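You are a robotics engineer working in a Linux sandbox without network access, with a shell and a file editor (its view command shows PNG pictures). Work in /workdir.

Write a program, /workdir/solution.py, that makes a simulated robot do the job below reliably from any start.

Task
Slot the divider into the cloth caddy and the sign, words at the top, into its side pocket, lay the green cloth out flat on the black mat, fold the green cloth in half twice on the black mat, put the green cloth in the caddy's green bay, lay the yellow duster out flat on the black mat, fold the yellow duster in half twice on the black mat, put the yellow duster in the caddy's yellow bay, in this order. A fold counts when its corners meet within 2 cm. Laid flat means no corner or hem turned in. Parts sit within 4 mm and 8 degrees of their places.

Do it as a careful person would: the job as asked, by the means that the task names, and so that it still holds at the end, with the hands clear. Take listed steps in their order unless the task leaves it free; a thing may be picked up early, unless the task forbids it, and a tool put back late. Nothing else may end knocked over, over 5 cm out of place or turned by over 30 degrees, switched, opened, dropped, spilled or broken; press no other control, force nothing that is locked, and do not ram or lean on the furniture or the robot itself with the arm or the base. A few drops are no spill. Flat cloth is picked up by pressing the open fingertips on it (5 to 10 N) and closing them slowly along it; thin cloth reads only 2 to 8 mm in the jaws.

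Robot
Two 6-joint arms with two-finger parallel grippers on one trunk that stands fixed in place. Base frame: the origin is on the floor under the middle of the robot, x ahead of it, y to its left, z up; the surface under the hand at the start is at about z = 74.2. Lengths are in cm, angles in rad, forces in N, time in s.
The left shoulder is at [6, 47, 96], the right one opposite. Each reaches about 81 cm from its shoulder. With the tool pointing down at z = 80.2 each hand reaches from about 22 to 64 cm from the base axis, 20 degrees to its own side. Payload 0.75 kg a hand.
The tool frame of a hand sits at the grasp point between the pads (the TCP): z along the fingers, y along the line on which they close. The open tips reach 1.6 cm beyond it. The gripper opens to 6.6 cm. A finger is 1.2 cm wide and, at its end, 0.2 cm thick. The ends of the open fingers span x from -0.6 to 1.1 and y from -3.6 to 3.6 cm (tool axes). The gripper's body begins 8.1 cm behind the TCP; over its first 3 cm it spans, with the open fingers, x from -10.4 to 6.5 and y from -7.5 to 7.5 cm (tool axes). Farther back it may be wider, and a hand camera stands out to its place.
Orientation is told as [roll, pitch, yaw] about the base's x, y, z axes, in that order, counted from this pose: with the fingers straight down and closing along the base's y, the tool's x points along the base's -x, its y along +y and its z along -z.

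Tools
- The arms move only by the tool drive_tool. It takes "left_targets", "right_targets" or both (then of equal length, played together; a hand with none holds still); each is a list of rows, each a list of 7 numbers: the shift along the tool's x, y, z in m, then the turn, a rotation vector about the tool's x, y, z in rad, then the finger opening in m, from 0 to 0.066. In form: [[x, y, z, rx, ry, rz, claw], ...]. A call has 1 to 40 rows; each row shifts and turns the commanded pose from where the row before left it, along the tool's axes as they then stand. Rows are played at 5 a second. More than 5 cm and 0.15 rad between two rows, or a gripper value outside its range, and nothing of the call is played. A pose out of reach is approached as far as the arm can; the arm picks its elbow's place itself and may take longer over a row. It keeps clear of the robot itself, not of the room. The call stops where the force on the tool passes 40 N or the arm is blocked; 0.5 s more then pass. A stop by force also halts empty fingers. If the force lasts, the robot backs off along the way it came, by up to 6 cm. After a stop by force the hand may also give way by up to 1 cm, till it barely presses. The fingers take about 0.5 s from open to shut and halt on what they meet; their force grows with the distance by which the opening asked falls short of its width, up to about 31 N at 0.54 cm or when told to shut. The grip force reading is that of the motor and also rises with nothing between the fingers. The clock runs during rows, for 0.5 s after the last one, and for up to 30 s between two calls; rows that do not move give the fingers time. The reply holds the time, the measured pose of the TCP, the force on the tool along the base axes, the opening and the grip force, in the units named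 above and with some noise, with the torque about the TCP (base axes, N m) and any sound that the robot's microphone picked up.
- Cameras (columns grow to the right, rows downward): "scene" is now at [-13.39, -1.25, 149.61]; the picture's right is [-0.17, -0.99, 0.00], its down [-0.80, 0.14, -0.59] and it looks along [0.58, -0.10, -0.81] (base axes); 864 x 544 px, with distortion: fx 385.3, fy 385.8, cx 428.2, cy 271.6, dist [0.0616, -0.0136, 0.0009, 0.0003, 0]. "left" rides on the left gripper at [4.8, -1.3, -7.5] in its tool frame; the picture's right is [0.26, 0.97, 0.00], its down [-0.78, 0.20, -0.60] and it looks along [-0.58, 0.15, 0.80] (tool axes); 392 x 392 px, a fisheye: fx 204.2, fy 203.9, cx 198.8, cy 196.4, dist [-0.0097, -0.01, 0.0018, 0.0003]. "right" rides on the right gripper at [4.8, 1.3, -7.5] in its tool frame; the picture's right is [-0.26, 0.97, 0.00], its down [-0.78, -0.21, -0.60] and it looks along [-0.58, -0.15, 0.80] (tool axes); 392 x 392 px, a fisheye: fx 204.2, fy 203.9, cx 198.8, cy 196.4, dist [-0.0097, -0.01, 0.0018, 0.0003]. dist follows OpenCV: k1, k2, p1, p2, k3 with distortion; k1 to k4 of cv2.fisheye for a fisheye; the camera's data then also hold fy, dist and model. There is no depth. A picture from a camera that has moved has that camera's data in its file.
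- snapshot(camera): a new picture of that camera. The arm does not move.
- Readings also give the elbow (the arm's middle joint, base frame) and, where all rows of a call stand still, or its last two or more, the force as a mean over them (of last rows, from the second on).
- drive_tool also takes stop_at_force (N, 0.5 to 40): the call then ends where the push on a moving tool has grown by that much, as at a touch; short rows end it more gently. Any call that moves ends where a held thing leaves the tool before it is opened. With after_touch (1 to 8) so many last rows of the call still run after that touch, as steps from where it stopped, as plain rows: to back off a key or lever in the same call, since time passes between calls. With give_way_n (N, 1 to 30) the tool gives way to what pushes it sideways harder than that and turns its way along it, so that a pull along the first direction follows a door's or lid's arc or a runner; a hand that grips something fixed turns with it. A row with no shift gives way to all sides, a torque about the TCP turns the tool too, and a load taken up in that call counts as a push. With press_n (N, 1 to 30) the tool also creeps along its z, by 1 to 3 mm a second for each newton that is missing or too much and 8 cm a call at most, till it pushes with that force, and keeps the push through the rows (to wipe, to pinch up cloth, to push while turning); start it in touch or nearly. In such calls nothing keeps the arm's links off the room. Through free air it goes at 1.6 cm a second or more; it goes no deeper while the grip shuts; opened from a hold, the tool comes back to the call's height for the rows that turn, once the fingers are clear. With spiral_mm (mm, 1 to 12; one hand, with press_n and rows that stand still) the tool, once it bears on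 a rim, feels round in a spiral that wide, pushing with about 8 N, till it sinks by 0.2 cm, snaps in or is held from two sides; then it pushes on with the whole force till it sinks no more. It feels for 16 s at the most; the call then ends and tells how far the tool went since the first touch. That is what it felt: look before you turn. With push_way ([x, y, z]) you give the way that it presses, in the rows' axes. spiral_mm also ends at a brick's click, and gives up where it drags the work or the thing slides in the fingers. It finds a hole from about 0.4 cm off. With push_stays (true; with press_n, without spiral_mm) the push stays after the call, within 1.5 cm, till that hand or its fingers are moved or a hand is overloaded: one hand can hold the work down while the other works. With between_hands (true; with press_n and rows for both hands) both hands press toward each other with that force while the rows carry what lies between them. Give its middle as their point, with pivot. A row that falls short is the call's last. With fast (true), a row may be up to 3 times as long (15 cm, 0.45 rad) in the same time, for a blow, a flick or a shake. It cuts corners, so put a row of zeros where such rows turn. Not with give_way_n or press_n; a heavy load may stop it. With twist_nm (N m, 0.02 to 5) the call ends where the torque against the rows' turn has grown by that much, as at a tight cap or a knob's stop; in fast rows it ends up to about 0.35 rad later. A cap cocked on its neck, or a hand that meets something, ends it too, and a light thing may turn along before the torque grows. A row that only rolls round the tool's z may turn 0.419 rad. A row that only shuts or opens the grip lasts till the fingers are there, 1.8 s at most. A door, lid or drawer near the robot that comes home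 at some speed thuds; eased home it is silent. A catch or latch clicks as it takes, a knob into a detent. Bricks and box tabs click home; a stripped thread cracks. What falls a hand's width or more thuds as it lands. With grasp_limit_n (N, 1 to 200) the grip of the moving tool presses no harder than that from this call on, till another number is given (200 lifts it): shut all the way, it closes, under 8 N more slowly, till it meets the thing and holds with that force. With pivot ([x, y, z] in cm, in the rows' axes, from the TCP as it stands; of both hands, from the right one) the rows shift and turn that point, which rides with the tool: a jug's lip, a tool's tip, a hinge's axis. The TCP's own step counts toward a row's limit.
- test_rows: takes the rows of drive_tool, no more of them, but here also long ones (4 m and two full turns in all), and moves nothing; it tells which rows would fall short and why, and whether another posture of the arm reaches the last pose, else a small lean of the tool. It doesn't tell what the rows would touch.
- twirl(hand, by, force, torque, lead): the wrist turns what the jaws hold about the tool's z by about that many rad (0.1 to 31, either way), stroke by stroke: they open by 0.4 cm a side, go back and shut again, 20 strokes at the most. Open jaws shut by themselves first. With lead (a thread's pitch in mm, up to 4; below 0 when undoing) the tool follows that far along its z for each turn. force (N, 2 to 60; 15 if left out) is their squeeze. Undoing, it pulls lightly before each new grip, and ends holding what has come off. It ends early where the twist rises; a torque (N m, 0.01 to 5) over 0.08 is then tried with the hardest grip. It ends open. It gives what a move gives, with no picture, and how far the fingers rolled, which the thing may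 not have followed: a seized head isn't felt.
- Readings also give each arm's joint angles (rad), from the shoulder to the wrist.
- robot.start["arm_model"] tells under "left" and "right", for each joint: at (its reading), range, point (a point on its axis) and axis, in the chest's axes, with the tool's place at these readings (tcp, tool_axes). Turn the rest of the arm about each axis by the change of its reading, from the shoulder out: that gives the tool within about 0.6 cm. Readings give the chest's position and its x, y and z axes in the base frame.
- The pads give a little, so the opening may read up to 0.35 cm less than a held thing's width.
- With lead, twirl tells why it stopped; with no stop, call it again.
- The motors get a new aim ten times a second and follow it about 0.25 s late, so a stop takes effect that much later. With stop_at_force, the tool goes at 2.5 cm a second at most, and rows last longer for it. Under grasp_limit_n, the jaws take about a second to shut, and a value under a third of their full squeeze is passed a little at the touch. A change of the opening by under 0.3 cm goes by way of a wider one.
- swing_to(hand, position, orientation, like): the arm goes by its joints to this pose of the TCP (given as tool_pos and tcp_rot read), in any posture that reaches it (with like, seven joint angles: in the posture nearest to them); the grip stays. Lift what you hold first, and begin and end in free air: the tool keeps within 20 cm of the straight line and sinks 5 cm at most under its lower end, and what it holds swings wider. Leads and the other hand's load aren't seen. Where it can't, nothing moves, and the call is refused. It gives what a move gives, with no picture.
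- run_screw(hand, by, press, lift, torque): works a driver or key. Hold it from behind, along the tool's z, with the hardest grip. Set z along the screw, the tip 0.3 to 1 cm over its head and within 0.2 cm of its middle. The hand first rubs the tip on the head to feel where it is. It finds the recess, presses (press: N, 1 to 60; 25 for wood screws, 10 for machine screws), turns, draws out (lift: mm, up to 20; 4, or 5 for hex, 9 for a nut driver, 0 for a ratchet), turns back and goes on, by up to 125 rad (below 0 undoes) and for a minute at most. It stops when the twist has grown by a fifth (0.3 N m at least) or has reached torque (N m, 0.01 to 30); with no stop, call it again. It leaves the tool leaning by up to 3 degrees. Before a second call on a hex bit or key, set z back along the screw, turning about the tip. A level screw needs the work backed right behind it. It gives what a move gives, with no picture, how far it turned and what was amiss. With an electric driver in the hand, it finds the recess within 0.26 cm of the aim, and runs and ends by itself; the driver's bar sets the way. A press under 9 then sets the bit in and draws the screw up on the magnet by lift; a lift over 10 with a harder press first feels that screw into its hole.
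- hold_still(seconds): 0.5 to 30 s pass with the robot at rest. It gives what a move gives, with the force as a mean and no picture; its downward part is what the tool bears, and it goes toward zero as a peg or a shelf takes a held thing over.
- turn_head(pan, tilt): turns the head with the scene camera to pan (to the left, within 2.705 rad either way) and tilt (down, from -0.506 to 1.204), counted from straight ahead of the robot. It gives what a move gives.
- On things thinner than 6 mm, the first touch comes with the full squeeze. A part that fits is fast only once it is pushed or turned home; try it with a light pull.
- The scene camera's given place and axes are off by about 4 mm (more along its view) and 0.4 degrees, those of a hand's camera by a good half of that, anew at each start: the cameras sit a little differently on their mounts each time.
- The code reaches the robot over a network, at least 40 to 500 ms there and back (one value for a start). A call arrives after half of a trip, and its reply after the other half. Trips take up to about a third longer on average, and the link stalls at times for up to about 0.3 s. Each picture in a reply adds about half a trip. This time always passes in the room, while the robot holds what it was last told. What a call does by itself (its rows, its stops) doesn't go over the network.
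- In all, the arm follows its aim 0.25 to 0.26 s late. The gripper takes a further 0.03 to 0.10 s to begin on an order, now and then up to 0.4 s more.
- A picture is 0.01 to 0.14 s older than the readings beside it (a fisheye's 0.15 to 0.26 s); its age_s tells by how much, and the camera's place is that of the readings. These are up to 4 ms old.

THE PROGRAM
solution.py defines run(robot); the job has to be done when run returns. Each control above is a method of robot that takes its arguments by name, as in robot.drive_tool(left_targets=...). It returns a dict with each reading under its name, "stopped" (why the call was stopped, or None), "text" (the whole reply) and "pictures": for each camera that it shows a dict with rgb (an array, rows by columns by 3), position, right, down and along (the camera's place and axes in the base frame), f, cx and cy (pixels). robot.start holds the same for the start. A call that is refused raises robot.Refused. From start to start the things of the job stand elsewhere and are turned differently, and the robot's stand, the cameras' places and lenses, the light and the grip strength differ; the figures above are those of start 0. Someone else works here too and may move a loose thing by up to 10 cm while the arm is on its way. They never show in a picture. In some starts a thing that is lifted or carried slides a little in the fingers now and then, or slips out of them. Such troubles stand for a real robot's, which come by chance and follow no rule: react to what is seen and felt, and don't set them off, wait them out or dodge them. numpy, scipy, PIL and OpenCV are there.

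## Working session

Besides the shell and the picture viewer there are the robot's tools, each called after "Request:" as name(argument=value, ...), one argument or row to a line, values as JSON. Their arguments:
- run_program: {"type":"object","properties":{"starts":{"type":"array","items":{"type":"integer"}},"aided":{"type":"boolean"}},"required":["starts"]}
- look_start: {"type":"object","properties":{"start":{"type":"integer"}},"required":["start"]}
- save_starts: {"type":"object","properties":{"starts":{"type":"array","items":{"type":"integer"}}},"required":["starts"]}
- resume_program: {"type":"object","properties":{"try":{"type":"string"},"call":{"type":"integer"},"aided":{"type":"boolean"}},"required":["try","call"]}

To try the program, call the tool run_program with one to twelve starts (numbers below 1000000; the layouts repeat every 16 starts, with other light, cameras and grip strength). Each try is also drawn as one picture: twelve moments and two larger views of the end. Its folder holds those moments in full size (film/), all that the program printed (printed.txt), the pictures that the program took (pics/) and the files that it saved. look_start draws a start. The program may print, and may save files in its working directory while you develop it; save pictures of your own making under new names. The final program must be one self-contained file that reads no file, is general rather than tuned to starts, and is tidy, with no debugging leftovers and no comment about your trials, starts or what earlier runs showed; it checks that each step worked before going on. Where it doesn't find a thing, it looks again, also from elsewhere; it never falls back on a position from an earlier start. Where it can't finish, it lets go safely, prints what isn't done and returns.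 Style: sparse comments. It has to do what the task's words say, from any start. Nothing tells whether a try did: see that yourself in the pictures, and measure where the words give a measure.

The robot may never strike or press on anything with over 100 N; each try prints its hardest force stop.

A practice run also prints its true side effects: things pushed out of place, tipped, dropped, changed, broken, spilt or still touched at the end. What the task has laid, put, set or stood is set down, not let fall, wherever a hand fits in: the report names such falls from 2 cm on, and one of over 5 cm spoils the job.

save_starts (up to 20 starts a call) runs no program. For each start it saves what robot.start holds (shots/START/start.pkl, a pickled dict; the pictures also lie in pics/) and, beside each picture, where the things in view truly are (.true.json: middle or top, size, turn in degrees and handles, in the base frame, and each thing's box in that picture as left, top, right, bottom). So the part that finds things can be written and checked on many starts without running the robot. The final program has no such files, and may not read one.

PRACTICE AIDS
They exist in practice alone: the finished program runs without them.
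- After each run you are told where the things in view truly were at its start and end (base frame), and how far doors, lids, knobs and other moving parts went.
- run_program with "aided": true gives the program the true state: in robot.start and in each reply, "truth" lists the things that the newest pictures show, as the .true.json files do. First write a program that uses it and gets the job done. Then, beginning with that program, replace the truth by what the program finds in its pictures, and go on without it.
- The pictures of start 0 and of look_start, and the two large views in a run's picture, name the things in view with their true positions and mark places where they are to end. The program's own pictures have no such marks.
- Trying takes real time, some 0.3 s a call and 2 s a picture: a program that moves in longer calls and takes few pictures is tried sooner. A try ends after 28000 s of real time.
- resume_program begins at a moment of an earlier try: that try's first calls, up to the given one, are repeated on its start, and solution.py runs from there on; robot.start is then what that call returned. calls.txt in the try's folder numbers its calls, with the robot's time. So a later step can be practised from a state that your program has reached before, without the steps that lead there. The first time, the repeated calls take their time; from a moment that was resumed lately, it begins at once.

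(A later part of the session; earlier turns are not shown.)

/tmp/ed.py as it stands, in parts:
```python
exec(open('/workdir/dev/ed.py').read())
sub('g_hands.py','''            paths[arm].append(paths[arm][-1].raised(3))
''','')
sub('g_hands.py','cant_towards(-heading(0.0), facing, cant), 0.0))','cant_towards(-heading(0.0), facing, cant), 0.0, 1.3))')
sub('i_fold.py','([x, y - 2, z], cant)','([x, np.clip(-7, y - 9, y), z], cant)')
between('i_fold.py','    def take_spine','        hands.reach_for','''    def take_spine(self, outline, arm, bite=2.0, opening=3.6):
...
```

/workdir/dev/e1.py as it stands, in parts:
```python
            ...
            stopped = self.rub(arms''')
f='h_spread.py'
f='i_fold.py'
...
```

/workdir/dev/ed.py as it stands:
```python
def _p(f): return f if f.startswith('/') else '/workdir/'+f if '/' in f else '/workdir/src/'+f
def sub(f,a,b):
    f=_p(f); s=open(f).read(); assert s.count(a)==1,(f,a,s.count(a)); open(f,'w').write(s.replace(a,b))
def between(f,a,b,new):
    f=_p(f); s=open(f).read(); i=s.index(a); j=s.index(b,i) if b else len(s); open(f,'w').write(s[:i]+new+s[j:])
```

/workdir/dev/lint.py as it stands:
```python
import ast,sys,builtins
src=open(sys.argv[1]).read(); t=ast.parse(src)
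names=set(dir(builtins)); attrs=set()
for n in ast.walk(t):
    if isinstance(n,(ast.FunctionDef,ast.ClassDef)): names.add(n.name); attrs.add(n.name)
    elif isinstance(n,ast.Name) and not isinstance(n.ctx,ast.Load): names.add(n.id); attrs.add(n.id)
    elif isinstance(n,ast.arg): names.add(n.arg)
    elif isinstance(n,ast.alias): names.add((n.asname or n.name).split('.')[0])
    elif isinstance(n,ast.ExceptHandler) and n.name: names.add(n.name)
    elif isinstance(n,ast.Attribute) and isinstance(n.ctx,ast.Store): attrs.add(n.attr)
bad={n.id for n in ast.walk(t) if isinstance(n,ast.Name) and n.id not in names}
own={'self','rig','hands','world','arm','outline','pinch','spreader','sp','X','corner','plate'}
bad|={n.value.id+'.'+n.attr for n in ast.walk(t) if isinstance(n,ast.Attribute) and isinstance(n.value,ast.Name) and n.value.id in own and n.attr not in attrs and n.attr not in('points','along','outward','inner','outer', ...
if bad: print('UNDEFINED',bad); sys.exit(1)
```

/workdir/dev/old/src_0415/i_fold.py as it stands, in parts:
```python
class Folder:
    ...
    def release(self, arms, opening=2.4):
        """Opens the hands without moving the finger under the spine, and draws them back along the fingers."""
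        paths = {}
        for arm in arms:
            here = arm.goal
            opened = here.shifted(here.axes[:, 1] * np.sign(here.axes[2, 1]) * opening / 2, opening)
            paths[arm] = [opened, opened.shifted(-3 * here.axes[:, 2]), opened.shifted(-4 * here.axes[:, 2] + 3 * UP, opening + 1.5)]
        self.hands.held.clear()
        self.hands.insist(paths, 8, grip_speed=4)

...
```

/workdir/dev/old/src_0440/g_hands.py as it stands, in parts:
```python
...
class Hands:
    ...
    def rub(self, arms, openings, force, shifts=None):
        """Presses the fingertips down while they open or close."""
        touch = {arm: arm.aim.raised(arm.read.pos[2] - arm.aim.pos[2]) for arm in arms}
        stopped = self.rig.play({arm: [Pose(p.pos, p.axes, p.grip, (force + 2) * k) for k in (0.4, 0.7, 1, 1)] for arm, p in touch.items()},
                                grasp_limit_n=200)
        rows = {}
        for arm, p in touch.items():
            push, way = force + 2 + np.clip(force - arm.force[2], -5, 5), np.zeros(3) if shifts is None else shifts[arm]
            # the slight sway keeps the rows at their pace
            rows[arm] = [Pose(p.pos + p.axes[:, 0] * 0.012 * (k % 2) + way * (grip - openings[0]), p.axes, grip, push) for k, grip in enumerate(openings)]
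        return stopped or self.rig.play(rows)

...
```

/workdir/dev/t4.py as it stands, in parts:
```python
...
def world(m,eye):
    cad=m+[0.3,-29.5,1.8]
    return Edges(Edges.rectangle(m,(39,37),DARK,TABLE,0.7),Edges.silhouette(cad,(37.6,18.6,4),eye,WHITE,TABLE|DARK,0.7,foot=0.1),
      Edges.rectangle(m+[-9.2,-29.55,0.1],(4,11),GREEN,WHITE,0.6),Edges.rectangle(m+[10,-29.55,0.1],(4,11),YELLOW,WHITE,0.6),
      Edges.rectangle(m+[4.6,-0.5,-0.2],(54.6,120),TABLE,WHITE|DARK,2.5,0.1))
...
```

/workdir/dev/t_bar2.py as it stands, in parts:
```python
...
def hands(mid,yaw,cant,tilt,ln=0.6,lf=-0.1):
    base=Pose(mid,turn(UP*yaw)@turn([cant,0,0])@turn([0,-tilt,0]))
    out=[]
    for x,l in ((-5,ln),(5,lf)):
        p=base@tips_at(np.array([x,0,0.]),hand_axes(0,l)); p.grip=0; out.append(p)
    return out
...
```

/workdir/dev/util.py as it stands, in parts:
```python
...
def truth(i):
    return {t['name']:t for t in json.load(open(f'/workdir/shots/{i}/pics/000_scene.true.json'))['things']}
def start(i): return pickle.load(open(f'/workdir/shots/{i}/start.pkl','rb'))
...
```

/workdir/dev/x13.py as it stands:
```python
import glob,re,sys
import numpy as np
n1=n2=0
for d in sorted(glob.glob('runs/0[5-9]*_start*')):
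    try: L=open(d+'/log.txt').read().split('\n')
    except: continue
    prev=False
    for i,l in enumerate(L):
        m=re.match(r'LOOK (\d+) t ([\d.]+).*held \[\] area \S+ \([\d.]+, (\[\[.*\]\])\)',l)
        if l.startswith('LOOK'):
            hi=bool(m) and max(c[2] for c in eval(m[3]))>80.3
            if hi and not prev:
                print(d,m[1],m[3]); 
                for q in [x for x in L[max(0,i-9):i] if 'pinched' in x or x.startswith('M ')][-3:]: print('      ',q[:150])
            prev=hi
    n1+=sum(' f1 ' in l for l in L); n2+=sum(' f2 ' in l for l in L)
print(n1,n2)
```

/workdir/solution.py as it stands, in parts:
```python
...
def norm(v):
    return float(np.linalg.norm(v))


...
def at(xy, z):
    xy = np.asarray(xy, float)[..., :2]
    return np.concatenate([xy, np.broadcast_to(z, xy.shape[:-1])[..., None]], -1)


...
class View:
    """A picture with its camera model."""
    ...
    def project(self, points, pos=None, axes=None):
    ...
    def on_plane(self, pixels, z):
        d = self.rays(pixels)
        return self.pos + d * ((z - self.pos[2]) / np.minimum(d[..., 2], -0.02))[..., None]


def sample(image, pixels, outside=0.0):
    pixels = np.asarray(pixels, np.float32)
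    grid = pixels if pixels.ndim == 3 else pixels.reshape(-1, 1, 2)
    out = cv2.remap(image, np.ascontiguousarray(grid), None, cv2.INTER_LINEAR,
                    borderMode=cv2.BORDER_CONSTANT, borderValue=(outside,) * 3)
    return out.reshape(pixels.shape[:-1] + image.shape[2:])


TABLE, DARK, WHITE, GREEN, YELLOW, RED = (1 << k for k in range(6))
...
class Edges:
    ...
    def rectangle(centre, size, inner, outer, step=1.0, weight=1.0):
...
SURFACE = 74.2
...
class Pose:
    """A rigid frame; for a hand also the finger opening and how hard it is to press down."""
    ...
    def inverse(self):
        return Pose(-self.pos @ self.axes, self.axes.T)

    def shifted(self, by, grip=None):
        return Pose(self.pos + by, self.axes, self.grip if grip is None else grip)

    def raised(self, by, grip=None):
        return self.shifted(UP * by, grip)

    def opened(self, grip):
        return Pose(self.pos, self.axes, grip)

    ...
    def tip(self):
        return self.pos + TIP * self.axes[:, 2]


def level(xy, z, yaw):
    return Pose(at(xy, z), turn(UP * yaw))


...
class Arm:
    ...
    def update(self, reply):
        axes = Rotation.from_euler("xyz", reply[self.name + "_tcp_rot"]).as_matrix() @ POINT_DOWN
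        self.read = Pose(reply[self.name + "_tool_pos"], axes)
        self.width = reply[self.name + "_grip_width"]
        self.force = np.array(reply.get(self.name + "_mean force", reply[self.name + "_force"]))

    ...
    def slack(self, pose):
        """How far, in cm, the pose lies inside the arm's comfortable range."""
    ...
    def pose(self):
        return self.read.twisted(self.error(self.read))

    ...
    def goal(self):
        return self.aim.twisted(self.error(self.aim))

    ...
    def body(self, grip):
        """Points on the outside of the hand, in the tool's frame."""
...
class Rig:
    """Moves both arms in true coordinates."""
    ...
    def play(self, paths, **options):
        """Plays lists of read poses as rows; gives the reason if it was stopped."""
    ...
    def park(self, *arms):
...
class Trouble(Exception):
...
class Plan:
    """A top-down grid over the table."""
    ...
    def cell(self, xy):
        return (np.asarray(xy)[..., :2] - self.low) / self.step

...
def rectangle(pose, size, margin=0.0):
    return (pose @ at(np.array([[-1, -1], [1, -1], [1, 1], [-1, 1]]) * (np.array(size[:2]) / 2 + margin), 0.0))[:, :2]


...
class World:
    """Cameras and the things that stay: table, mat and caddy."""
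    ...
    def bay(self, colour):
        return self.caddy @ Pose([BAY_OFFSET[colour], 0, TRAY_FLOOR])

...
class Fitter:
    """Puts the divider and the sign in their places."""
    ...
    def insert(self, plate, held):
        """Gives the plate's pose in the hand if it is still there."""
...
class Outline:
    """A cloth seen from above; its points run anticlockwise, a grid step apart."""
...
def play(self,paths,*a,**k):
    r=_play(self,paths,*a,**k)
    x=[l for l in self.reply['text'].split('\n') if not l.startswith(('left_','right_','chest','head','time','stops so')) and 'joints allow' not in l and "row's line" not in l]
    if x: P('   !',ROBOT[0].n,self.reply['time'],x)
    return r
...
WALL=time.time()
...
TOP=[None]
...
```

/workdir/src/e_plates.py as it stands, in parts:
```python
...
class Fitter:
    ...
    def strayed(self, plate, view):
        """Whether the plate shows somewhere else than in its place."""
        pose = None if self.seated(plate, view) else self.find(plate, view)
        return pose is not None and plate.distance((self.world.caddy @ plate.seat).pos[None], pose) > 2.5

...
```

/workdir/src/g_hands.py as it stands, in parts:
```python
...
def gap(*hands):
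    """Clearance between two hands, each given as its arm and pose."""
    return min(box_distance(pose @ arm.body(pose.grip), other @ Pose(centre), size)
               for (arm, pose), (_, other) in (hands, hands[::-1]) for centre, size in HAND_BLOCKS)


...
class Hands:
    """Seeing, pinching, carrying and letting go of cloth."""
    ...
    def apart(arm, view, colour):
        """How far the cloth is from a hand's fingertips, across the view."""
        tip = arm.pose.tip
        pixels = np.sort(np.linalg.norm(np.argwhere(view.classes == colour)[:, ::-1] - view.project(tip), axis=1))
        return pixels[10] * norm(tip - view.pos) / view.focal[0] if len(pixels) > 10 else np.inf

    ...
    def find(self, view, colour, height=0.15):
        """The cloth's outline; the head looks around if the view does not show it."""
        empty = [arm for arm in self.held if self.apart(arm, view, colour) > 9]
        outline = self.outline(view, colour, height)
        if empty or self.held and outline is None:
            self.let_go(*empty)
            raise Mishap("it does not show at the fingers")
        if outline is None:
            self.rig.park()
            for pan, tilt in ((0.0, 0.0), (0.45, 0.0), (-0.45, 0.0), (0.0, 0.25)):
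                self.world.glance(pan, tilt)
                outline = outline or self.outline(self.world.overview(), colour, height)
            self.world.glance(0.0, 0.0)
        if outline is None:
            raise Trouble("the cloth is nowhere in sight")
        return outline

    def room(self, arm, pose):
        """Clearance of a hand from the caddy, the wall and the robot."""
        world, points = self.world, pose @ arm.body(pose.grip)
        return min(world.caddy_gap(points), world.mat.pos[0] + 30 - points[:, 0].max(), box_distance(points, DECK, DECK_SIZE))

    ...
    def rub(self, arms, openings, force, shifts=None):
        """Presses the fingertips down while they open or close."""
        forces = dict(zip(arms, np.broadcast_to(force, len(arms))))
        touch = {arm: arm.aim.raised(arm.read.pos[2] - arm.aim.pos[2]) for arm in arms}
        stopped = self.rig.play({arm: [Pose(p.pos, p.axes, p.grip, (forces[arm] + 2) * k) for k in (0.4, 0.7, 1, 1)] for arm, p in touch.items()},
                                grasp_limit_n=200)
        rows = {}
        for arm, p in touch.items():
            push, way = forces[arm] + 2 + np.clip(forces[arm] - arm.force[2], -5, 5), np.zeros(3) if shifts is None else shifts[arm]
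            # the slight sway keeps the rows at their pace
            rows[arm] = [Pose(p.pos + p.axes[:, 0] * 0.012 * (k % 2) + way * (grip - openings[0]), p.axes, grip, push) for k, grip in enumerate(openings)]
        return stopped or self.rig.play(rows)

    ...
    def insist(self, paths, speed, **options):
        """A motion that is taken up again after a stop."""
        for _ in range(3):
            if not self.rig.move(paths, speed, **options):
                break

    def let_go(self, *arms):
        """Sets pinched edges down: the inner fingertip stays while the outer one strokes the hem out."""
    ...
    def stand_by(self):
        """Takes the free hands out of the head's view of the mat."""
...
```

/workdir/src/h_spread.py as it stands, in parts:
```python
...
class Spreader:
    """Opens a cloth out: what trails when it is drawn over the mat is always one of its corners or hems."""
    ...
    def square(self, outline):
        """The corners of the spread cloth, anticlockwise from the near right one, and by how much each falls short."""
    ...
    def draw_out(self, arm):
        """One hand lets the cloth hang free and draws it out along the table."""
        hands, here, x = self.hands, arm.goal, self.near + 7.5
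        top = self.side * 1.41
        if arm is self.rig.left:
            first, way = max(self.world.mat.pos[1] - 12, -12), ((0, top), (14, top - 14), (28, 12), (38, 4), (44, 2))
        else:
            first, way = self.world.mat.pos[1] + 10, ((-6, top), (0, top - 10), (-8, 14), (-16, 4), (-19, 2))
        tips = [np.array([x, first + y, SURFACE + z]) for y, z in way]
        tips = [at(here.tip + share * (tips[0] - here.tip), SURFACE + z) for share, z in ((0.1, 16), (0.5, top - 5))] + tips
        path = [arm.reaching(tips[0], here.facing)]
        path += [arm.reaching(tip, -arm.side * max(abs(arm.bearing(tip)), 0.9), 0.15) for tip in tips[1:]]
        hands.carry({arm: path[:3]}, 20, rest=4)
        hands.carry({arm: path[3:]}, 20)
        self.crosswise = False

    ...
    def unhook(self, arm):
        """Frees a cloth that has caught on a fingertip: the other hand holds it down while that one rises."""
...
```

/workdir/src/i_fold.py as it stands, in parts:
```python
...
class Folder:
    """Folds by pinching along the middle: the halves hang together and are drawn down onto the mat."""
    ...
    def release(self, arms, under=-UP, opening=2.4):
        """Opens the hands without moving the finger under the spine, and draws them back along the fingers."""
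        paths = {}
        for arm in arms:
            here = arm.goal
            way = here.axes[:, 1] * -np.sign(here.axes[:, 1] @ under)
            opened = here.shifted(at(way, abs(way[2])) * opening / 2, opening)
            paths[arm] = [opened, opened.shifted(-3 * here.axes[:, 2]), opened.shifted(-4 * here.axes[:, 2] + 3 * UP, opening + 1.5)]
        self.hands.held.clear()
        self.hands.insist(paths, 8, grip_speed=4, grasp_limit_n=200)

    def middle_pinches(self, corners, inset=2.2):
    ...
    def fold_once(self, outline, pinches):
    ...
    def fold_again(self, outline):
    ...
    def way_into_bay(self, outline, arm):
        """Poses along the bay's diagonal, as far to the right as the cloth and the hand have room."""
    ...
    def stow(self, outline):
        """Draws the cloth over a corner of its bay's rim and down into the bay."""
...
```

```bash
cd /workdir && cat > /tmp/edit2.py <<'EOF'
import re,sys
sys.path.insert(0,'/workdir/dev')
from ed import sub, between
sub('g_hands.py','''        empty = [arm for arm in self.held if self.apart(arm, view, colour) > 9]
        outline = self.outline(view, colour, height)
        if empty or self.held and outline is None:
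''','''        outline = self.outline(view, colour, height)
        empty = [arm for arm in self.held if outline is None or self.apart(arm, view, colour) > 9]
        if empty:
''')
sub('g_hands.py','''        stopped = self.rig.play({arm: [Pose(p.pos, p.axes, p.grip, (forces[arm] + 2) * k) for k in (0.4, 0.7, 1, 1)] for arm, p in touch.items()},
                                grasp_limit_n=200)
''','''        stopped = self.rig.play({arm: [Pose(p.pos, p.axes, p.grip, (force + 2) * k) for k in (0.4, 0.7, 1, 1)]
                                 for arm, p in touch.items()})
''')
sub('g_hands.py','''        forces = dict(zip(arms, np.broadcast_to(force, len(arms))))
''','')
sub('g_hands.py','''            push, way = forces[arm] + 2 + np.clip(forces[arm] - arm.force[2], -5, 5), np.zeros(3) if shifts is None else shifts[arm]
''','''            push, way = force + 2 + np.clip(force - arm.force[2], -5, 5), np.zeros(3) if shifts is None else shifts[arm]
''')
sub('i_fold.py',', grip_speed=4, grasp_limit_n=200)',', grip_speed=4)')
sub('h_spread.py','''        tips = [at(here.tip + share * (tips[0] - here.tip), SURFACE + z) for share, z in ((0.1, 16), (0.5, top - 5))] + tips
''','''        tips = [at(here.tip + share * (tips[0] - here.tip), max(SURFACE + z, here.tip[2]))
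                for share, z in ((0.1, 16), (0.5, top - 5))] + tips
''')
EOF
python /tmp/edit2.py; grep -n grasp_limit src/*.py
cp dev/dbg.py dev/dbg_old.py
cat > dev/dbg.py <<'EOF'


import pickle, time, os, json, sys, builtins
np.set_printoptions(precision=2, suppress=True, linewidth=170, legacy='1.25')
def P(*a):
    with open('log.txt','a') as f: builtins.print(*a, file=f)
def print(*a): P('M PRINT t%d'%ROBOT[0].time,*a)
class _Counting:
    def __init__(self,robot): self._r=robot; self.n=0; self.truth={}; self.start=robot.start; self.Refused=robot.Refused; self.time=robot.start.get('time',0)
    def __getattr__(self,name):
        f=getattr(self._r,name)
        def g(**k):
            self.n+=1
            r=f(**k)
            self.time=r.get('time',self.time)
            for t in r.get('truth') or []: self.truth[t['name']]=t
            return r
        return g
ROBOT=[None]; TOP=[None]; WALL=time.time()
START=int(re.findall(r'start(\d+)',os.getcwd()+'start0')[0])
class X: until=99999
VARY={}
def guarded(fn):
    def run(robot):
        import traceback
        ROBOT[0]=_Counting(robot)
        try: fn(ROBOT[0])
        except Exception: P(traceback.format_exc()); builtins.print('CRASH')
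    return run
def T(name): return ROBOT[0].truth.get({GREEN:'green cloth',YELLOW:'yellow duster'}.get(name,name))
_k=[0]
def save(name,im):
    _k[0]+=1; cv2.imwrite(f'd{ROBOT[0].n:04d}_{_k[0]:03d}_{name}.png',np.ascontiguousarray(im[:,:,::-1]))
def dots(im,px,c=(255,0,255),r=1):
    for q in np.reshape(px,(-1,2)):
        if abs(q).max()<5000: cv2.circle(im,(int(round(q[0])),int(round(q[1]))),r,c,-1)
    return im
def my_corners(w,c):
    t=T(c); m=T('black mat')
    if t is None or m is None: return None
    return np.array(t['own_corners'])+at(w.mat.pos[:2]-np.array(m['top'])[:2],0.0)
def keep(v,c,colour,tag):
    with open(f'h{ROBOT[0].n:04d}_{tag}.pkl','wb') as f: pickle.dump(({k:x for k,x in v.__dict__.items() if k!='tool'},c,colour),f)
def record(f,tag,**k):
    c=my_corners(f.world,f.colour)
    d=dict(tag=tag,n=ROBOT[0].n,t=ROBOT[0].time,colour='gy'[f.colour==YELLOW],c=None if c is None else np.round(c,2).tolist(),X={k:getattr(X,k) for k in VARY},tips=[np.round(a.pose.tip,2).tolist() for a in f.rig.arms],w=[a.width for a in f.rig.arms],**k)
    with open('rec.jsonl','a') as g: builtins.print(json.dumps(d),file=g)
def measure(f,tag,o=None):
    c=my_corners(f.world,f.colour); t=T(f.colour)
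    box=None if o is None else np.round(sorted(cv2.minAreaRect(o.points.astype(np.float32))[1]),2)
    fill=None if o is None else round(o.area/box[0]/box[1],3)
    if c is None: return P('M','gy'[f.colour==YELLOW],tag,ROBOT[0].n,'t%d'%ROBOT[0].time,'box',box,fill)
    if tag[:4]=='flat': r='open %.2f sides %s z %s'%(t['lies_open'],np.round([norm(c[k]-c[k-1]) for k in range(4)],1),np.round(c[:,2]-74.2,1))
    elif tag=='f1':
        pairs=min((((0,1),(2,3)),((0,3),(1,2))),key=lambda p:sum(norm(c[a]-c[b]) for a,b in p))
        pairs=sorted([sorted([c[a],c[b]],key=lambda q:q[2]) for a,b in pairs],key=lambda p:-p[0][1])
        r='WORST %.1f '%max(norm(a-b) for a,b in pairs)+' '.join(str(np.round(b-a,1)) for a,b in pairs)
    else:
        d=c[np.argsort(c[:,2])]
        r='XY %.1f 3d %.1f '%(max(norm((a-b)[:2]) for a in c for b in c),max(norm(a-b) for a in c for b in c))+' '.join(str(np.round(q-d[0],1)) for q in d[1:])
    ref=f.world.mat.pos if tag!='stow' else f.world.bay(f.colour).pos
    P('M','gy'[f.colour==YELLOW],tag,ROBOT[0].n,'t%d'%ROBOT[0].time,r,'box',box,fill,'at',np.round((c.mean(0)-ref)[:2],1))
    record(f,tag,box=None if box is None else box.tolist(),fill=fill)
def hook(cls,name,before=None,after=None):
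    raw=cls.__dict__[name]; static=isinstance(raw,staticmethod); fn=raw.__func__ if static else raw
    def wrapped(*a,**k):
        if before: before(*a,**k)
        r=fn(*a,**k)
        if after:
            try: after(r,*a,**k)
            except Exception as e: P('HOOK FAILED',name,repr(e))
        return r
    setattr(cls,name,staticmethod(wrapped) if static else wrapped)
def _play(r,rig,*a,**k):
    x=[l for l in rig.reply['text'].split('\n') if not l.startswith(('left_','right_','chest','head','time','stops so')) and 'joints allow' not in l and "row's line" not in l]
    if x or 'refused' in (r or ''): P('   !',ROBOT[0].n,rig.reply['time'],x,r if 'refused' in (r or '') else '')
hook(Rig,'play',after=_play)
def _until(*a,**k):
    if ROBOT[0].time>X.until: raise Trouble('time')
def _find(o,h,v,colour,*a):
    w=h.world; t=T(colour)
    P('LOOK',ROBOT[0].n,'t',ROBOT[0].time,'wall',round(time.time()-WALL),'held',[a.name for a in h.held],'area',round(o.area/28**2,2),t and (t['lies_open'],t['own_corners']),'apart',[round(float(h.apart(a,v,colour)),1) for a in h.rig.arms])
    sub=Plan(o.centre-23,o.centre+23,46/320); im=sample(v.rgb,v.project(at(sub.xy,SURFACE))).copy()
    for q in o.corners: cv2.circle(im,tuple(int(x) for x in sub.cell(q.xy)[::-1]),int(3+6*q.quality),(255,0,0),1)
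    c=my_corners(w,colour)
    if c is not None: dots(im,sub.cell(c)[:,::-1],r=2)
    save('look',im[::-1,::-1]); keep(v,c,colour,'look')
hook(Hands,'watch',before=_until); hook(Hands,'find',after=_find)
hook(Hands,'snagged',after=lambda r,h,v,c: r and (save('snag',v.rgb),P('M SNAG',r.name,ROBOT[0].n)))
hook(Hands,'grasped',before=lambda h,ps,st:[P('   pinched',p.arm.name,p.arm.width,'at',p.point,p.arm.pose.tip-p.pose.tip,p.arm.force,ROBOT[0].time) for p in ps])
hook(Hands,'nip',after=lambda r,h,ps,force,*a:P('   nip',force,[p.arm.width for p in ps],[h.rig.reply.get(p.arm.name+'_finger_force') for p in ps]))
hook(Hands,'locate',after=lambda r,h,p,*a:P('   locate',p.arm.name,r[:2]))
hook(Folder,'advance',before=lambda f:TOP.__setitem__(0,f))
def _square(r,sp,o):
    if r[0] is not None: measure(TOP[0],'flat%d'%sp.smoothed,o); P('M   short',r[1])
hook(Spreader,'square',after=_square)
hook(Folder,'judge',before=lambda f,o:f.folds and measure(f,'f%d'%f.folds,o))
_cu=World.close_up
def close_up(self,*a,**k):
    self.last=_cu(self,*a,**k); return self.last
World.close_up=close_up
def _above(o,f,xy,z):
    tag='stow' if norm(xy-f.world.bay(f.colour).pos[:2])<0.01 else 'f2h'
    v=f.world.last; c=my_corners(f.world,f.colour); keep(v,c,f.colour,'above')
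    sub=Plan(xy-13,xy+13,26/320); im=sample(v.rgb,v.project(at(sub.xy,z))).copy()
    if o is not None: dots(im,sub.cell(o.points[::2])[:,::-1],(255,0,0),0)
    if c is not None: dots(im,sub.cell(v.on_plane(v.project(c),z))[:,::-1],r=2)
    save(tag,im[::-1,::-1]); measure(f,tag,o)
hook(Folder,'from_above',after=_above)
hook(Folder,'way_into_bay',after=lambda r,f,o,arm:P('M   way',f.world.bay(f.colour).inverse()@r[0][-1].tip,round(f.hands.room(arm,r[0][-1]),1)))
hook(Fitter,'look',after=lambda r,f:P('M plates',ROBOT[0].n,ROBOT[0].time,[None if p.pose is None else p.pose.pos for p in f.plates]))
hook(Fitter,'strayed',after=lambda r,f,p,v:r and P('M STRAYED',p.name,ROBOT[0].n))
for _n in ('draw_out','spread','smooth','unhook','carry_on'): hook(Spreader,_n,before=lambda *a,_n=_n,**k:P('   >',_n,ROBOT[0].n))
EOF
cat > b.sh <<'EOF'
#!/bin/bash
cd /workdir
if [ -z "$1" ]; then cat src/[a-z]_*.py > solution.py; else cat src/[a-z]_*.py dev/dbg.py dev/$1.py > solution.py; fi
python -m py_compile solution.py && python dev/lint.py solution.py && echo BUILT $(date)
EOF
cat > dev/mock.py <<'EOF'
exec(open('/workdir/dev/util.py').read())
src=''.join(open(f).read() for f in sorted(glob.glob('/workdir/src/[a-z]_*.py')))
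os.makedirs('/tmp/mock',exist_ok=True); os.chdir('/tmp/mock')
exec(src)
np.set_printoptions(precision=2, suppress=True, linewidth=170, legacy='1.25')
class FR: n=0; time=0; truth={}
class _Un(pickle.Unpickler):
    def persistent_load(self,p): return FR if p=='R' else globals()[p[1:]]
def load(run,n=None):
    f=sorted(glob.glob(f'/workdir/runs/{run}/ck*.pkl'))[0] if n is None else f'/workdir/runs/{run}/ck{n}.pkl'
    sp,n,tr=_Un(open(f,'rb')).load(); w=sp.world
    w.edge=w.plan.xy[w.table & (np.abs(w.plan.xy[..., 1]) < 15), 0].min(); w.gaze=(0,.9)
    fit=Fitter(w); w.fitted=list(fit.plates); w.fit=fit; w.top=sp; w.truth=tr; return w
def fake_play(self,paths,**k):
    h=H[0]; worst={}
    n=max(len(p) for p in paths.values())
    for i in range(n):
        for a,p in paths.items():
            a.aim=a.sent=a.read=p[min(i,len(p)-1)]; a.width=max(a.aim.grip,0.9)
            worst[a.name+' slack']=min(worst.get(a.name+' slack',99),a.slack(a.aim)); worst[a.name+' room']=min(worst.get(a.name+' room',99),h.room(a,a.goal.opened(a.aim.grip)))
            worst[a.name+' z']=min(worst.get(a.name+' z',99),(a.goal@a.body(a.aim.grip))[:,2].min()-SURFACE+1)
        worst['gap']=min(worst.get('gap',99),gap(*((a,a.goal.opened(a.aim.grip)) for a in self.arms))-1.5)
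    bad={k:round(v,1) for k,v in worst.items() if v<0.3}
    if bad: print('   BAD',n,bad,[a.goal.tip for a in paths],[s.function for s in __import__('inspect').stack()[2:5]])
    FR.time+=n*.2+.5
Rig.play=fake_play
Hands.locate=lambda *a:np.zeros(6)
H=[None]
def shape(w,c,size,yaw=0,z=0.15):
    return Outline(w.plan,w.plan.fill(rectangle(level(c,0,yaw),size)),SURFACE+z)
def loadview(f):
    d,c,colour=pickle.load(open(f,'rb')); v=View.__new__(View); v.__dict__.update(d); return v,c,colour
EOF
cat > dev/t_m.py <<'EOF'
exec(open('/workdir/dev/mock.py').read())
Rig.settle=lambda *a,**k:None
for run,dy in (('025_start34',0),('025_start48',-1.5),('025_start40',0)):
  for colour in (GREEN,YELLOW):
    g=colour==GREEN
    w=load(run); w.mat=w.mat.shifted([0,dy,0]); w.caddy=w.caddy.shifted([0,dy,0]); h=H[0]=Hands(w); sp=Spreader(h,colour,28.0,0.3 if colour==GREEN else 0.15); f=Folder('c',sp,w.fit); my=w.mat.pos[1]
    print('==',run,colour,w.mat.pos)
    o=shape(w,(44.3,sp.middle),(28,28),0.03)
    h.stand_by(); f.fold_once(o,f.middle_pinches(sp.square(o)[0])); y=(w.rig.left.goal.tip[1]+w.rig.right.goal.tip[1])/2; x=w.rig.left.goal.tip[0]
    h.stand_by(); f.fold_again(shape(w,(x-5.7-0.2*g,y+0.3),(14.5+0.5*g,28),0.02)); y=(w.rig.left.goal.tip[1]+w.rig.right.goal.tip[1])/2
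    x=w.rig.right.goal.tip[0]
    o=shape(w,(x-4,y-0.3),(15.6,14.8) if g else (14.5,14.2)); h.stand_by(); p,_=f.way_into_bay(o,w.rig.right); print('way',w.bay(colour).inverse()@p[-1].tip,h.room(w.rig.right,p[-1])); f.stow(o)
    if g:
      for arm in w.rig.arms:
        print('unhook',arm.name)
        h.stand_by(); h.insist({arm:arm.goal.raised(12)},15)
        h.watch=lambda:None
        h.find=lambda *a:shape(w,arm.goal.tip[:2]-[0,arm.side*15],(10,32),0.05)
        sp.unhook(arm); h.let_go(*h.held)
    w.rig.park()
EOF
cat > dev/t_ap.py <<'EOF'
exec(open('/workdir/dev/mock.py').read())
import re
rows=[]
for d in sorted(glob.glob('/workdir/runs/089_start*')):
    run=d.split('/')[-1]
    for f in sorted(glob.glob(d+'/h*_look.pkl'),key=lambda f:int(re.findall(r'h(\d+)_',f)[-1])):
        n=int(re.findall(r'h(\d+)_',f)[-1])
        try: w=load(run,n)
        except Exception as e: continue
        v,c,colour=loadview(f); held=[a.name for a in w.top.hands.held]
        ap=[(a.name,a.name in held,round(float(Hands.apart(a,v,colour)),1)) for a in w.rig.arms]
        hi=c is not None and c[:,2].max()>80.3
        flag=[x for x in ap if (x[1] and x[2]>4.5) or (not x[1] and x[2]<4)]
        st=[p.name for p in w.fit.plates if not held and w.fit.strayed(p,v)]
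        if flag or (hi and not held) or st: print(run,n,flag,'hi' if hi else '',st,flush=True)
        rows.append(1)
print(len(rows))
EOF
(time python dev/t_m.py) 2>&1 | tail -50 & (time python dev/t_ap.py > /tmp/ap.txt 2>&1); wait; tail -80 /tmp/ap.txt
```

```text
== 025_start34 8 [47.42  3.94 74.2 ]
   BAD 17 {'gap': 0.2} [array([28.25, -0.61, 79.5 ]), array([42.36, -0.15, 79.5 ])] ['carry', 'hover', 'fold_again']
way [ 4.74 -5.19  1.9 ] 1.0269014985258254
unhook left
unhook right
== 025_start34 16 [47.42  3.94 74.2 ]
   BAD 17 {'right slack': 0.2, 'gap': 0.3} [array([28.25, -0.2 , 79.35]), array([42.35,  0.16, 79.35])] ['carry', 'hover', 'fold_again']
way [ 4.74 -6.01  1.6 ] 0.8016336585890925
== 025_start48 8 [48.32 -6.8  74.2 ]
   BAD 16 {'gap': 0.2} [array([29.76, -4.64, 79.5 ]), array([43.86, -4.18, 79.5 ])] ['carry', 'hover', 'fold_again']
way [ 4.74 -5.19  1.9 ] 1.0269014985258187
unhook left
unhook right
== 025_start48 16 [48.32 -6.8  74.2 ]
   BAD 16 {'gap': 0.3} [array([29.75, -4.26, 79.35]), array([43.85, -3.91, 79.35])] ['carry', 'hover', 'fold_again']
way [ 4.74 -6.01  1.6 ] 0.8016336585890882
== 025_start40 8 [46.97 -0.59 74.2 ]
   BAD 26 {'right slack': 0.1} [array([35.97, 36.  , 93.2 ]), array([ 35.97, -36.  ,  93.2 ])] ['carry', 'hover', 'stand_by']
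way [ 4.74 -5.44  1.9 ] 1.026901498525832
unhook left
unhook right
== 025_start40 16 [46.97 -0.59 74.2 ]
   BAD 26 {'right slack': 0.1} [array([35.97, 36.  , 93.2 ]), array([ 35.97, -36.  ,  93.2 ])] ['carry', 'hover', 'stand_by']
way [ 4.74 -6.01  1.6 ] 0.8016336585890903

real	0m13.708s
user	0m13.419s
sys	0m0.104s
089_start112 190 [('right', False, 0.5)] hi ['divider']
089_start112 204 [('right', False, 0.7)] hi ['divider']
089_start112 219 [('right', False, 0.7)] hi ['divider']
089_start112 233 [('right', False, 0.8)] hi ['divider']
089_start112 247 [('right', False, 0.6)] hi ['divider']
089_start112 267 [('right', False, 0.7)] hi ['divider']
089_start112 282 [('right', False, 0.9)] hi ['divider']
089_start112 296 [('right', False, 0.6)] hi ['divider']
089_start112 309 [('right', False, 0.6)] hi ['divider']
089_start112 324 [('right', False, 0.8)] hi ['divider']
089_start112 338 [('right', False, 0.6)] hi ['divider']
089_start112 352 [('right', False, 0.8)] hi ['divider']
089_start112 366 [('right', False, 0.8)] hi ['divider']
089_start112 376 [('right', False, 0.7)] hi ['divider']
089_start112 393 [('right', False, 0.7)] hi ['divider']
089_start112 408 [('right', False, 0.7)] hi ['divider']
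089_start112 422 [('right', False, 0.7)] hi ['divider']
089_start112 437 [('right', False, 0.7)] hi ['divider']
089_start112 452 [('right', False, 0.6)] hi ['divider']
089_start112 465 [('right', False, 0.8)] hi ['divider']
089_start112 480 [('right', False, 0.7)] hi ['divider']
089_start112 493 [('right', False, 0.7)] hi ['divider']
089_start112 506 [('right', False, 0.8)] hi ['divider']
089_start112 520 [('right', False, 0.7)] hi ['divider']
089_start112 534 [('right', False, 0.7)] hi ['divider']
089_start112 548 [('right', False, 0.6)] hi ['divider']
089_start114 434 [('left', False, 3.7)]  []
089_start114 471 [('left', False, 2.0)] hi []
089_start114 487 [('left', False, 2.2)] hi []
089_start114 493 [('left', False, 2.1)] hi []
089_start114 499 [('left', False, 2.1)] hi []
089_start114 505 [('left', False, 2.1)] hi []
089_start114 520 [('left', False, 2.1)] hi []
089_start115 239 [('left', False, 3.5)]  []
089_start116 483 [('left', False, 1.4)] hi []
089_start116 489 [('left', False, 1.6)] hi []
089_start119 177 [('right', False, 0.7)] hi []
089_start120 509 [('left', True, 30.3)]  []
089_start120 520 [('left', True, 31.9)]  []
089_start120 535 [('left', True, 33.9)]  []
089_start120 548 [('left', True, 36.8)]  []
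089_start120 562 [('left', True, 31.3)]  []
089_start120 577 [('left', True, 31.5)]  []
089_start120 600 [('left', True, 31.2)]  []
089_start120 607 [('left', True, 29.7)]  []
089_start120 635 [('left', True, 33.4)]  []
089_start120 642 [('left', True, 32.9)]  []
089_start120 663 [('left', True, 32.7)]  []
089_start120 678 [('left', True, 35.5)]  []
089_start120 693 [('left', True, 42.0)] hi []
089_start120 706 [('left', True, 48.4)]  []
089_start121 176 [('left', True, 5.7)]  []
089_start123 159 [('right', False, 1.6)] hi []
089_start123 173 [('right', False, 1.7)] hi []
089_start123 188 [('right', False, 1.5)] hi []
089_start123 202 [('right', False, 1.5)] hi ['divider']
089_start123 212 [('right', False, 1.5)] hi ['divider']
089_start123 222 [('right', False, 1.5)] hi ['divider', 'sign']
089_start123 236 [('right', False, 1.6)] hi ['divider', 'sign']
089_start123 250 [('right', False, 1.6)] hi ['divider', 'sign']
089_start123 263 [('right', False, 1.5)] hi ['divider', 'sign']
089_start123 278 [('right', False, 1.6)] hi ['divider', 'sign']
089_start123 292 [('right', False, 1.7)] hi ['divider', 'sign']
089_start123 307 [('right', False, 1.8)] hi ['divider', 'sign']
089_start123 317 [('right', False, 1.7)] hi ['divider']
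089_start123 332 [('right', False, 1.8)] hi ['divider']
089_start123 347 [('right', False, 1.6)] hi ['divider']
089_start123 360 [('right', False, 1.6)] hi ['divider']
089_start123 380 [('right', False, 1.4)] hi ['divider']
089_start123 396 [('right', False, 1.6)] hi ['divider']
089_start123 411 [('right', False, 1.6)] hi ['divider']
089_start123 425 [('right', False, 1.8)] hi ['divider']
089_start123 442 [('right', False, 1.8)] hi ['divider']
089_start123 456 [('right', False, 1.7)] hi ['divider']
089_start123 471 [('right', False, 1.7)] hi ['divider']
089_start123 486 [('right', False, 1.7)] hi ['divider']
089_start123 501 [('right', False, 1.8)] hi ['divider']
089_start123 516 [('right', False, 1.9)] hi ['divider']
089_start123 531 [('right', False, 1.9)] hi ['divider']
391
real	0m30.928s
user	0m25.283s
sys	0m1.118s
```

```bash
cd /workdir && for s in "112 190" "119 177" "123 159" "114 471" "116 483"; do set -- $s; echo "== $s"; grep -v 'locate\|touch\|^     \[' runs/089_start$1/log.txt | grep -B14 "^LOOK $2 " | cut -c1-170; done; grep -c 'M   vertex' runs/089_start*/log.txt
```

```text
== 112 190
   spread 24.5 hem True leading [-1. -1.] middle -5.369293328148722
LOOK 153 t 284.2 wall 427 held [] area 1.0 (1.0, [[30.2, 9.5, 74.8], [57.4, 9.1, 74.5], [56.9, -18.7, 75.0], [29.3, -17.7, 75.1]])
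   square 1.0 [28.21 28.61] [0.58 0.38 1.22 0.8 ] True
M g flat0 153 t284 open 1.00 sides [27.2 27.2 27.8 27.6] z [0.6 0.3 0.8 0.9] box [28.2 28.6] at [-4.3  2.1]
M   short [0.58 0.38 1.22 0.8 ]
   pinched left 0.4 at [43.03  7.06] [-0.14 -0.11  0.1 ] [-0.7 -1.1 12.8] 307.8
   pinched right 0.34 at [ 42.34 -16.74] [-0.44 -0.34  0.28] [ 0.3  1.3 10.6] 307.8
LOOK 176 t 326.2 wall 527 held [] area 0.38 (0.25, [[34.1, -16.7, 75.6], [34.5, -16.9, 74.9], [39.1, -37.0, 81.8], [35.8, -39.1, 81.3]])
M g f1 176 t326 WORST 3.9 [-0.4  0.2  0.7] [3.3 2.1 0.5] box [17.2 32.7] at [-11.8 -20.9]
   neat 1 17.16 32.66 0.538
M   AGAIN
   square 0.384 [32.66 17.16] [9.75 1.53 6.24 3.85] False
   pinched right 1.8 at [ 46.5 -43.5] [ 0.07  0.11 -0.13] [1.  0.  6.7] 359.0
   ! 186 368.5 ['heard: thud']
LOOK 190 t 380.9 wall 691 held [] area 0.36 (0.22, [[27.8, -19.3, 74.6], [30.9, -19.8, 74.5], [43.9, -37.6, 85.1], [36.1, -39.7, 82.4]])
== 119 177
   span 24.6 23.8
   span 26.6 24.4
   spread 23.8 hem True leading [-1. -1.] middle -6.313979395292475
LOOK 156 t 266.2 wall 445 held [] area 0.99 (1.0, [[56.2, -16.7, 75.0], [53.4, 10.9, 74.5], [25.9, 8.0, 74.3], [29.5, -19.0, 74.5]])
   square 0.989 [28.52 28.25] [1.   0.36 0.77 0.43] False
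   hem 1.72 [ 56.25 -17.3 ] [52.8  10.29]
   hem 1.66 [25.2   7.35] [ 28.89 -19.81]
   hem 1.63 [ 28.89 -19.81] [ 56.25 -17.3 ]
   ! 165 280.5 ['stopped in row 10 (left hand): the held thing left the tool; the commanded pose is now the measured one']
   ! 166 281.4 ['stopped in row 2 (left hand): the held thing left the tool; the commanded pose is now the measured one']
   pinched left 0.4 at [53.16  8.84] [-0.37 -0.81  0.41] [-3.6  3.6 11.9] 284.8
   pinched right 0.23 at [ 56.13 -15.8 ] [-0.5   0.74  0.64] [-3.6 -0.6 14.7] 284.8
   span 24.4 22.9
   spread 22.3 hem True leading [1. 1.] middle -5.563979395292475
LOOK 177 t 305.3 wall 528 held [] area 0.76 (0.7, [[38.0, -35.5, 94.5], [54.4, -34.4, 74.7], [49.7, -9.7, 74.5], [25.6, -23.2, 74.3]])
== 123 159
   square 0.809 [29.49 26.92] [3.71 1.61 4.46 0.51] True
   hem 1.61 [32.58  4.42] [ 44.4  -20.79]
   hem 0.92 [59.6   8.85] [32.58  4.42]
   hem 0.8 [ 64.88 -15.59] [59.6   8.85]
   pinched left 0.86 at [32.91  2.93] [0.31 0.07 0.37] [ 2.  -0.8 14. ] 289.8
   pinched right 0.43 at [ 43.65 -19.49] [0.05 0.17 0.3 ] [0.4 0.2 9.9] 289.8
   span 25.8 25.0
   spread 24.4 hem True leading [-1. -1.] middle -4.604587422991747
LOOK 137 t 311.2 wall 514 held [] area 1.02 (1.0, [[58.1, -19.6, 74.5], [30.6, -19.1, 75.3], [30.4, 8.2, 75.1], [57.9, 8.1, 75.4]])
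   square 1.024 [28.25 28.75] [0.9  0.8  0.55 0.35] True
M g flat0 137 t311 open 1.00 sides [27.7 27.5 27.3 27.5] z [0.3 1.1 0.9 1.2] box [28.2 28.8] at [-3.5  0.9]
M   short [0.9  0.8  0.55 0.35]
   pinched left 0.38 at [44.6   6.55] [-0.35  0.01  0.35] [-1.9 -0.2 13. ] 339.4
   pinched right 0.73 at [ 44.6 -17.3] [-0.08  0.01  0.3 ] [-1.8  0.  11.6] 339.4
LOOK 159 t 358.4 wall 627 held [] area 0.45 (0.27, [[35.8, -40.4, 82.0], [34.1, -40.0, 81.4], [36.0, -16.9, 75.6], [36.3, -17.3, 74.5]])
== 114 471
M CYCLE 1 [1, 0] {'vbite': 3.2, 'top': 0, 'tow': 13, 'tcant': 0.4, 'scforce': 5}
LOOK 434 t 910.5 wall 1607 held [] area 0.3 (0.31, [[58.2, 41.0, 74.1], [60.7, 29.9, 74.1], [59.5, 29.0, 77.2], [52.8, 45.1, 74.2]])
   square 0.297 [19.14 17.19] [0.52 5.29 5.97 2.43] False
   pinched left 0.62 at [53.24 25.17] [-0.09  0.23 -0.05] [-2.6  2.3 13. ] 931.2
LOOK 445 t 943.0 wall 1659 held ['left'] area 0.44 (0.45, [[32.9, 6.4, 74.5], [33.5, 20.2, 75.1], [34.9, 29.7, 75.4], [46.2, 11.3, 74.3]])
   pinched right 0.28 at [33.52  7.7 ] [-0.44  0.12  0.4 ] [-3.1 -1.9 12.1] 964.3
   span 29.7 29.8
   span 31.7 31.3
   span 33.7 32.4
   spread 31.8 hem False leading [-0.41  1.  ] middle 2.807818508654491
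LOOK 461 t 981.3 wall 1730 held ['left', 'right'] area 0.44 (0.41, [[53.1, -15.0, 76.2], [46.0, 5.2, 74.5], [48.3, 12.5, 74.9], [37.8, 5.4, 74.3]])
M   mishap 465 the cloth is not where it was seen
   ! 467 995.8 ['stopped in row 9 (right hand): the held thing left the tool; the commanded pose is now the measured one']
M   mishap 467 the cloth slipped
LOOK 471 t 1002.2 wall 1775 held [] area 0.3 (0.16, [[27.7, 26.4, 74.1], [30.5, 33.0, 77.8], [37.2, 29.9, 87.3], [30.7, 29.7, 74.1]])
== 116 483
   spread 24.1 hem True leading [-1. -1.] middle -4.603567266168095
LOOK 455 t 1064.5 wall 1842 held [] area 0.96 (0.97, [[55.3, -20.1, 75.6], [30.4, -17.7, 74.3], [30.5, 8.9, 74.5], [56.7, 5.9, 75.7]])
   square 0.955 [27.72 27.85] [2.51 0.62 0.85 0.44] True
M y flat0 455 t1064 open 0.97 sides [26.  25.  26.6 26.4] z [1.4 0.1 0.3 1.5] box [27.7 27.8] at [-4.5  0.7]
M   short [2.51 0.62 0.85 0.44]
   smooth [10] 1
   smooth [] 0
LOOK 464 t 1086.7 wall 1866 held [] area 0.96 (0.98, [[55.3, -20.1, 75.6], [29.1, -17.9, 74.3], [30.5, 8.9, 74.5], [56.7, 5.9, 75.7]])
   square 0.961 [27.72 27.88] [1.   0.88 0.85 0.47] True
M y flat1 464 t1086 open 0.98 sides [26.  26.3 26.8 26.4] z [1.4 0.1 0.3 1.5] box [27.7 27.9] at [-4.8  0.7]
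M   short [1.   0.88 0.85 0.47]
   ! 472 1104.4 ['stopped in row 9 (left hand): the held thing left the tool; the commanded pose is now the measured one']
   pinched left 0.23 at [43.89  6.22] [-0.08 -0.02  0.24] [ 2.9 -3.5 12.5] 1108.1
   pinched right 0.21 at [ 42.   -17.02] [ 0.29 -0.02  0.23] [-0.4  0.  12.1] 1108.1
LOOK 483 t 1128.9 wall 1947 held [] area 0.39 (0.24, [[37.2, 21.2, 74.3], [37.1, 21.7, 74.5], [36.7, 37.2, 81.5], [39.9, 36.3, 81.5]])
runs/089_start112/log.txt:0
runs/089_start113/log.txt:8
runs/089_start114/log.txt:3
runs/089_start115/log.txt:2
runs/089_start116/log.txt:3
runs/089_start117/log.txt:5
runs/089_start118/log.txt:2
runs/089_start119/log.txt:6
runs/089_start120/log.txt:2
runs/089_start121/log.txt:4
runs/089_start122/log.txt:9
runs/089_start123/log.txt:0
```

```bash
cd /workdir && python dev/x13.py | grep -v '^   ' | cut -c1-130; for r in 07 080 081 082 083 084 085 086 088 089; do echo $r $(cat runs/$r*_start*/log.txt 2>/dev/null | grep -c '^M . f1 ') $(cat runs/$r*_start*/log.txt 2>/dev/null | grep -c '^LOOK'); done; diff <(sed -n '/def release/,/def middle/p' dev/old/src_0630/i_fold.py) <(sed -n '/def release/,/def middle/p' dev/old/src_0910/i_fold.py); diff <(sed -n '/def rub/,/def take/p' dev/old/src_0630/g_hands.py) <(sed -n '/def rub/,/def take/p' dev/old/src_0910/g_hands.py)
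```

```text
runs/050_start77 237 [[31.9, 22.0, 74.3], [51.0, 28.2, 74.1], [29.1, 35.6, 82.6], [35.4, 33.1, 82.5]]
runs/088_start107 625 [[31.3, 23.2, 74.1], [30.7, 23.6, 74.1], [28.5, 25.0, 74.1], [38.1, 37.7, 93.6]]
runs/089_start112 176 [[34.1, -16.7, 75.6], [34.5, -16.9, 74.9], [39.1, -37.0, 81.8], [35.8, -39.1, 81.3]]
runs/089_start114 471 [[27.7, 26.4, 74.1], [30.5, 33.0, 77.8], [37.2, 29.9, 87.3], [30.7, 29.7, 74.1]]
runs/089_start114 487 [[34.1, 40.8, 74.1], [36.3, 37.5, 76.8], [30.9, 31.7, 86.6], [41.4, 25.6, 74.1]]
runs/089_start114 520 [[32.9, 17.7, 74.6], [29.0, 30.6, 77.5], [32.9, 28.7, 87.1], [41.5, 25.5, 74.3]]
runs/089_start116 483 [[37.2, 21.2, 74.3], [37.1, 21.7, 74.5], [36.7, 37.2, 81.5], [39.9, 36.3, 81.5]]
runs/089_start119 177 [[38.0, -35.5, 94.5], [54.4, -34.4, 74.7], [49.7, -9.7, 74.5], [25.6, -23.2, 74.3]]
runs/089_start123 159 [[35.8, -40.4, 82.0], [34.1, -40.0, 81.4], [36.0, -16.9, 75.6], [36.3, -17.3, 74.5]]
132 151
07 10 13
080 1 2
081 1 2
082 1 3
083 1 3
084 1 2
085 1 2
086 34 347
088 28 347
089 30 391
1c1
<     def release(self, arms, opening=2.4):
---
>     def release(self, arms, under=-UP, opening=2.4):
6c6,7
<             opened = here.shifted(here.axes[:, 1] * np.sign(here.axes[2, 1]) * opening / 2, opening)
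---
>             way = here.axes[:, 1] * -np.sign(here.axes[:, 1] @ under)
>             opened = here.shifted(at(way, abs(way[2])) * opening / 2, opening)
17c17
<         for _ in range(3):
---
>         for _ in range(6):
```

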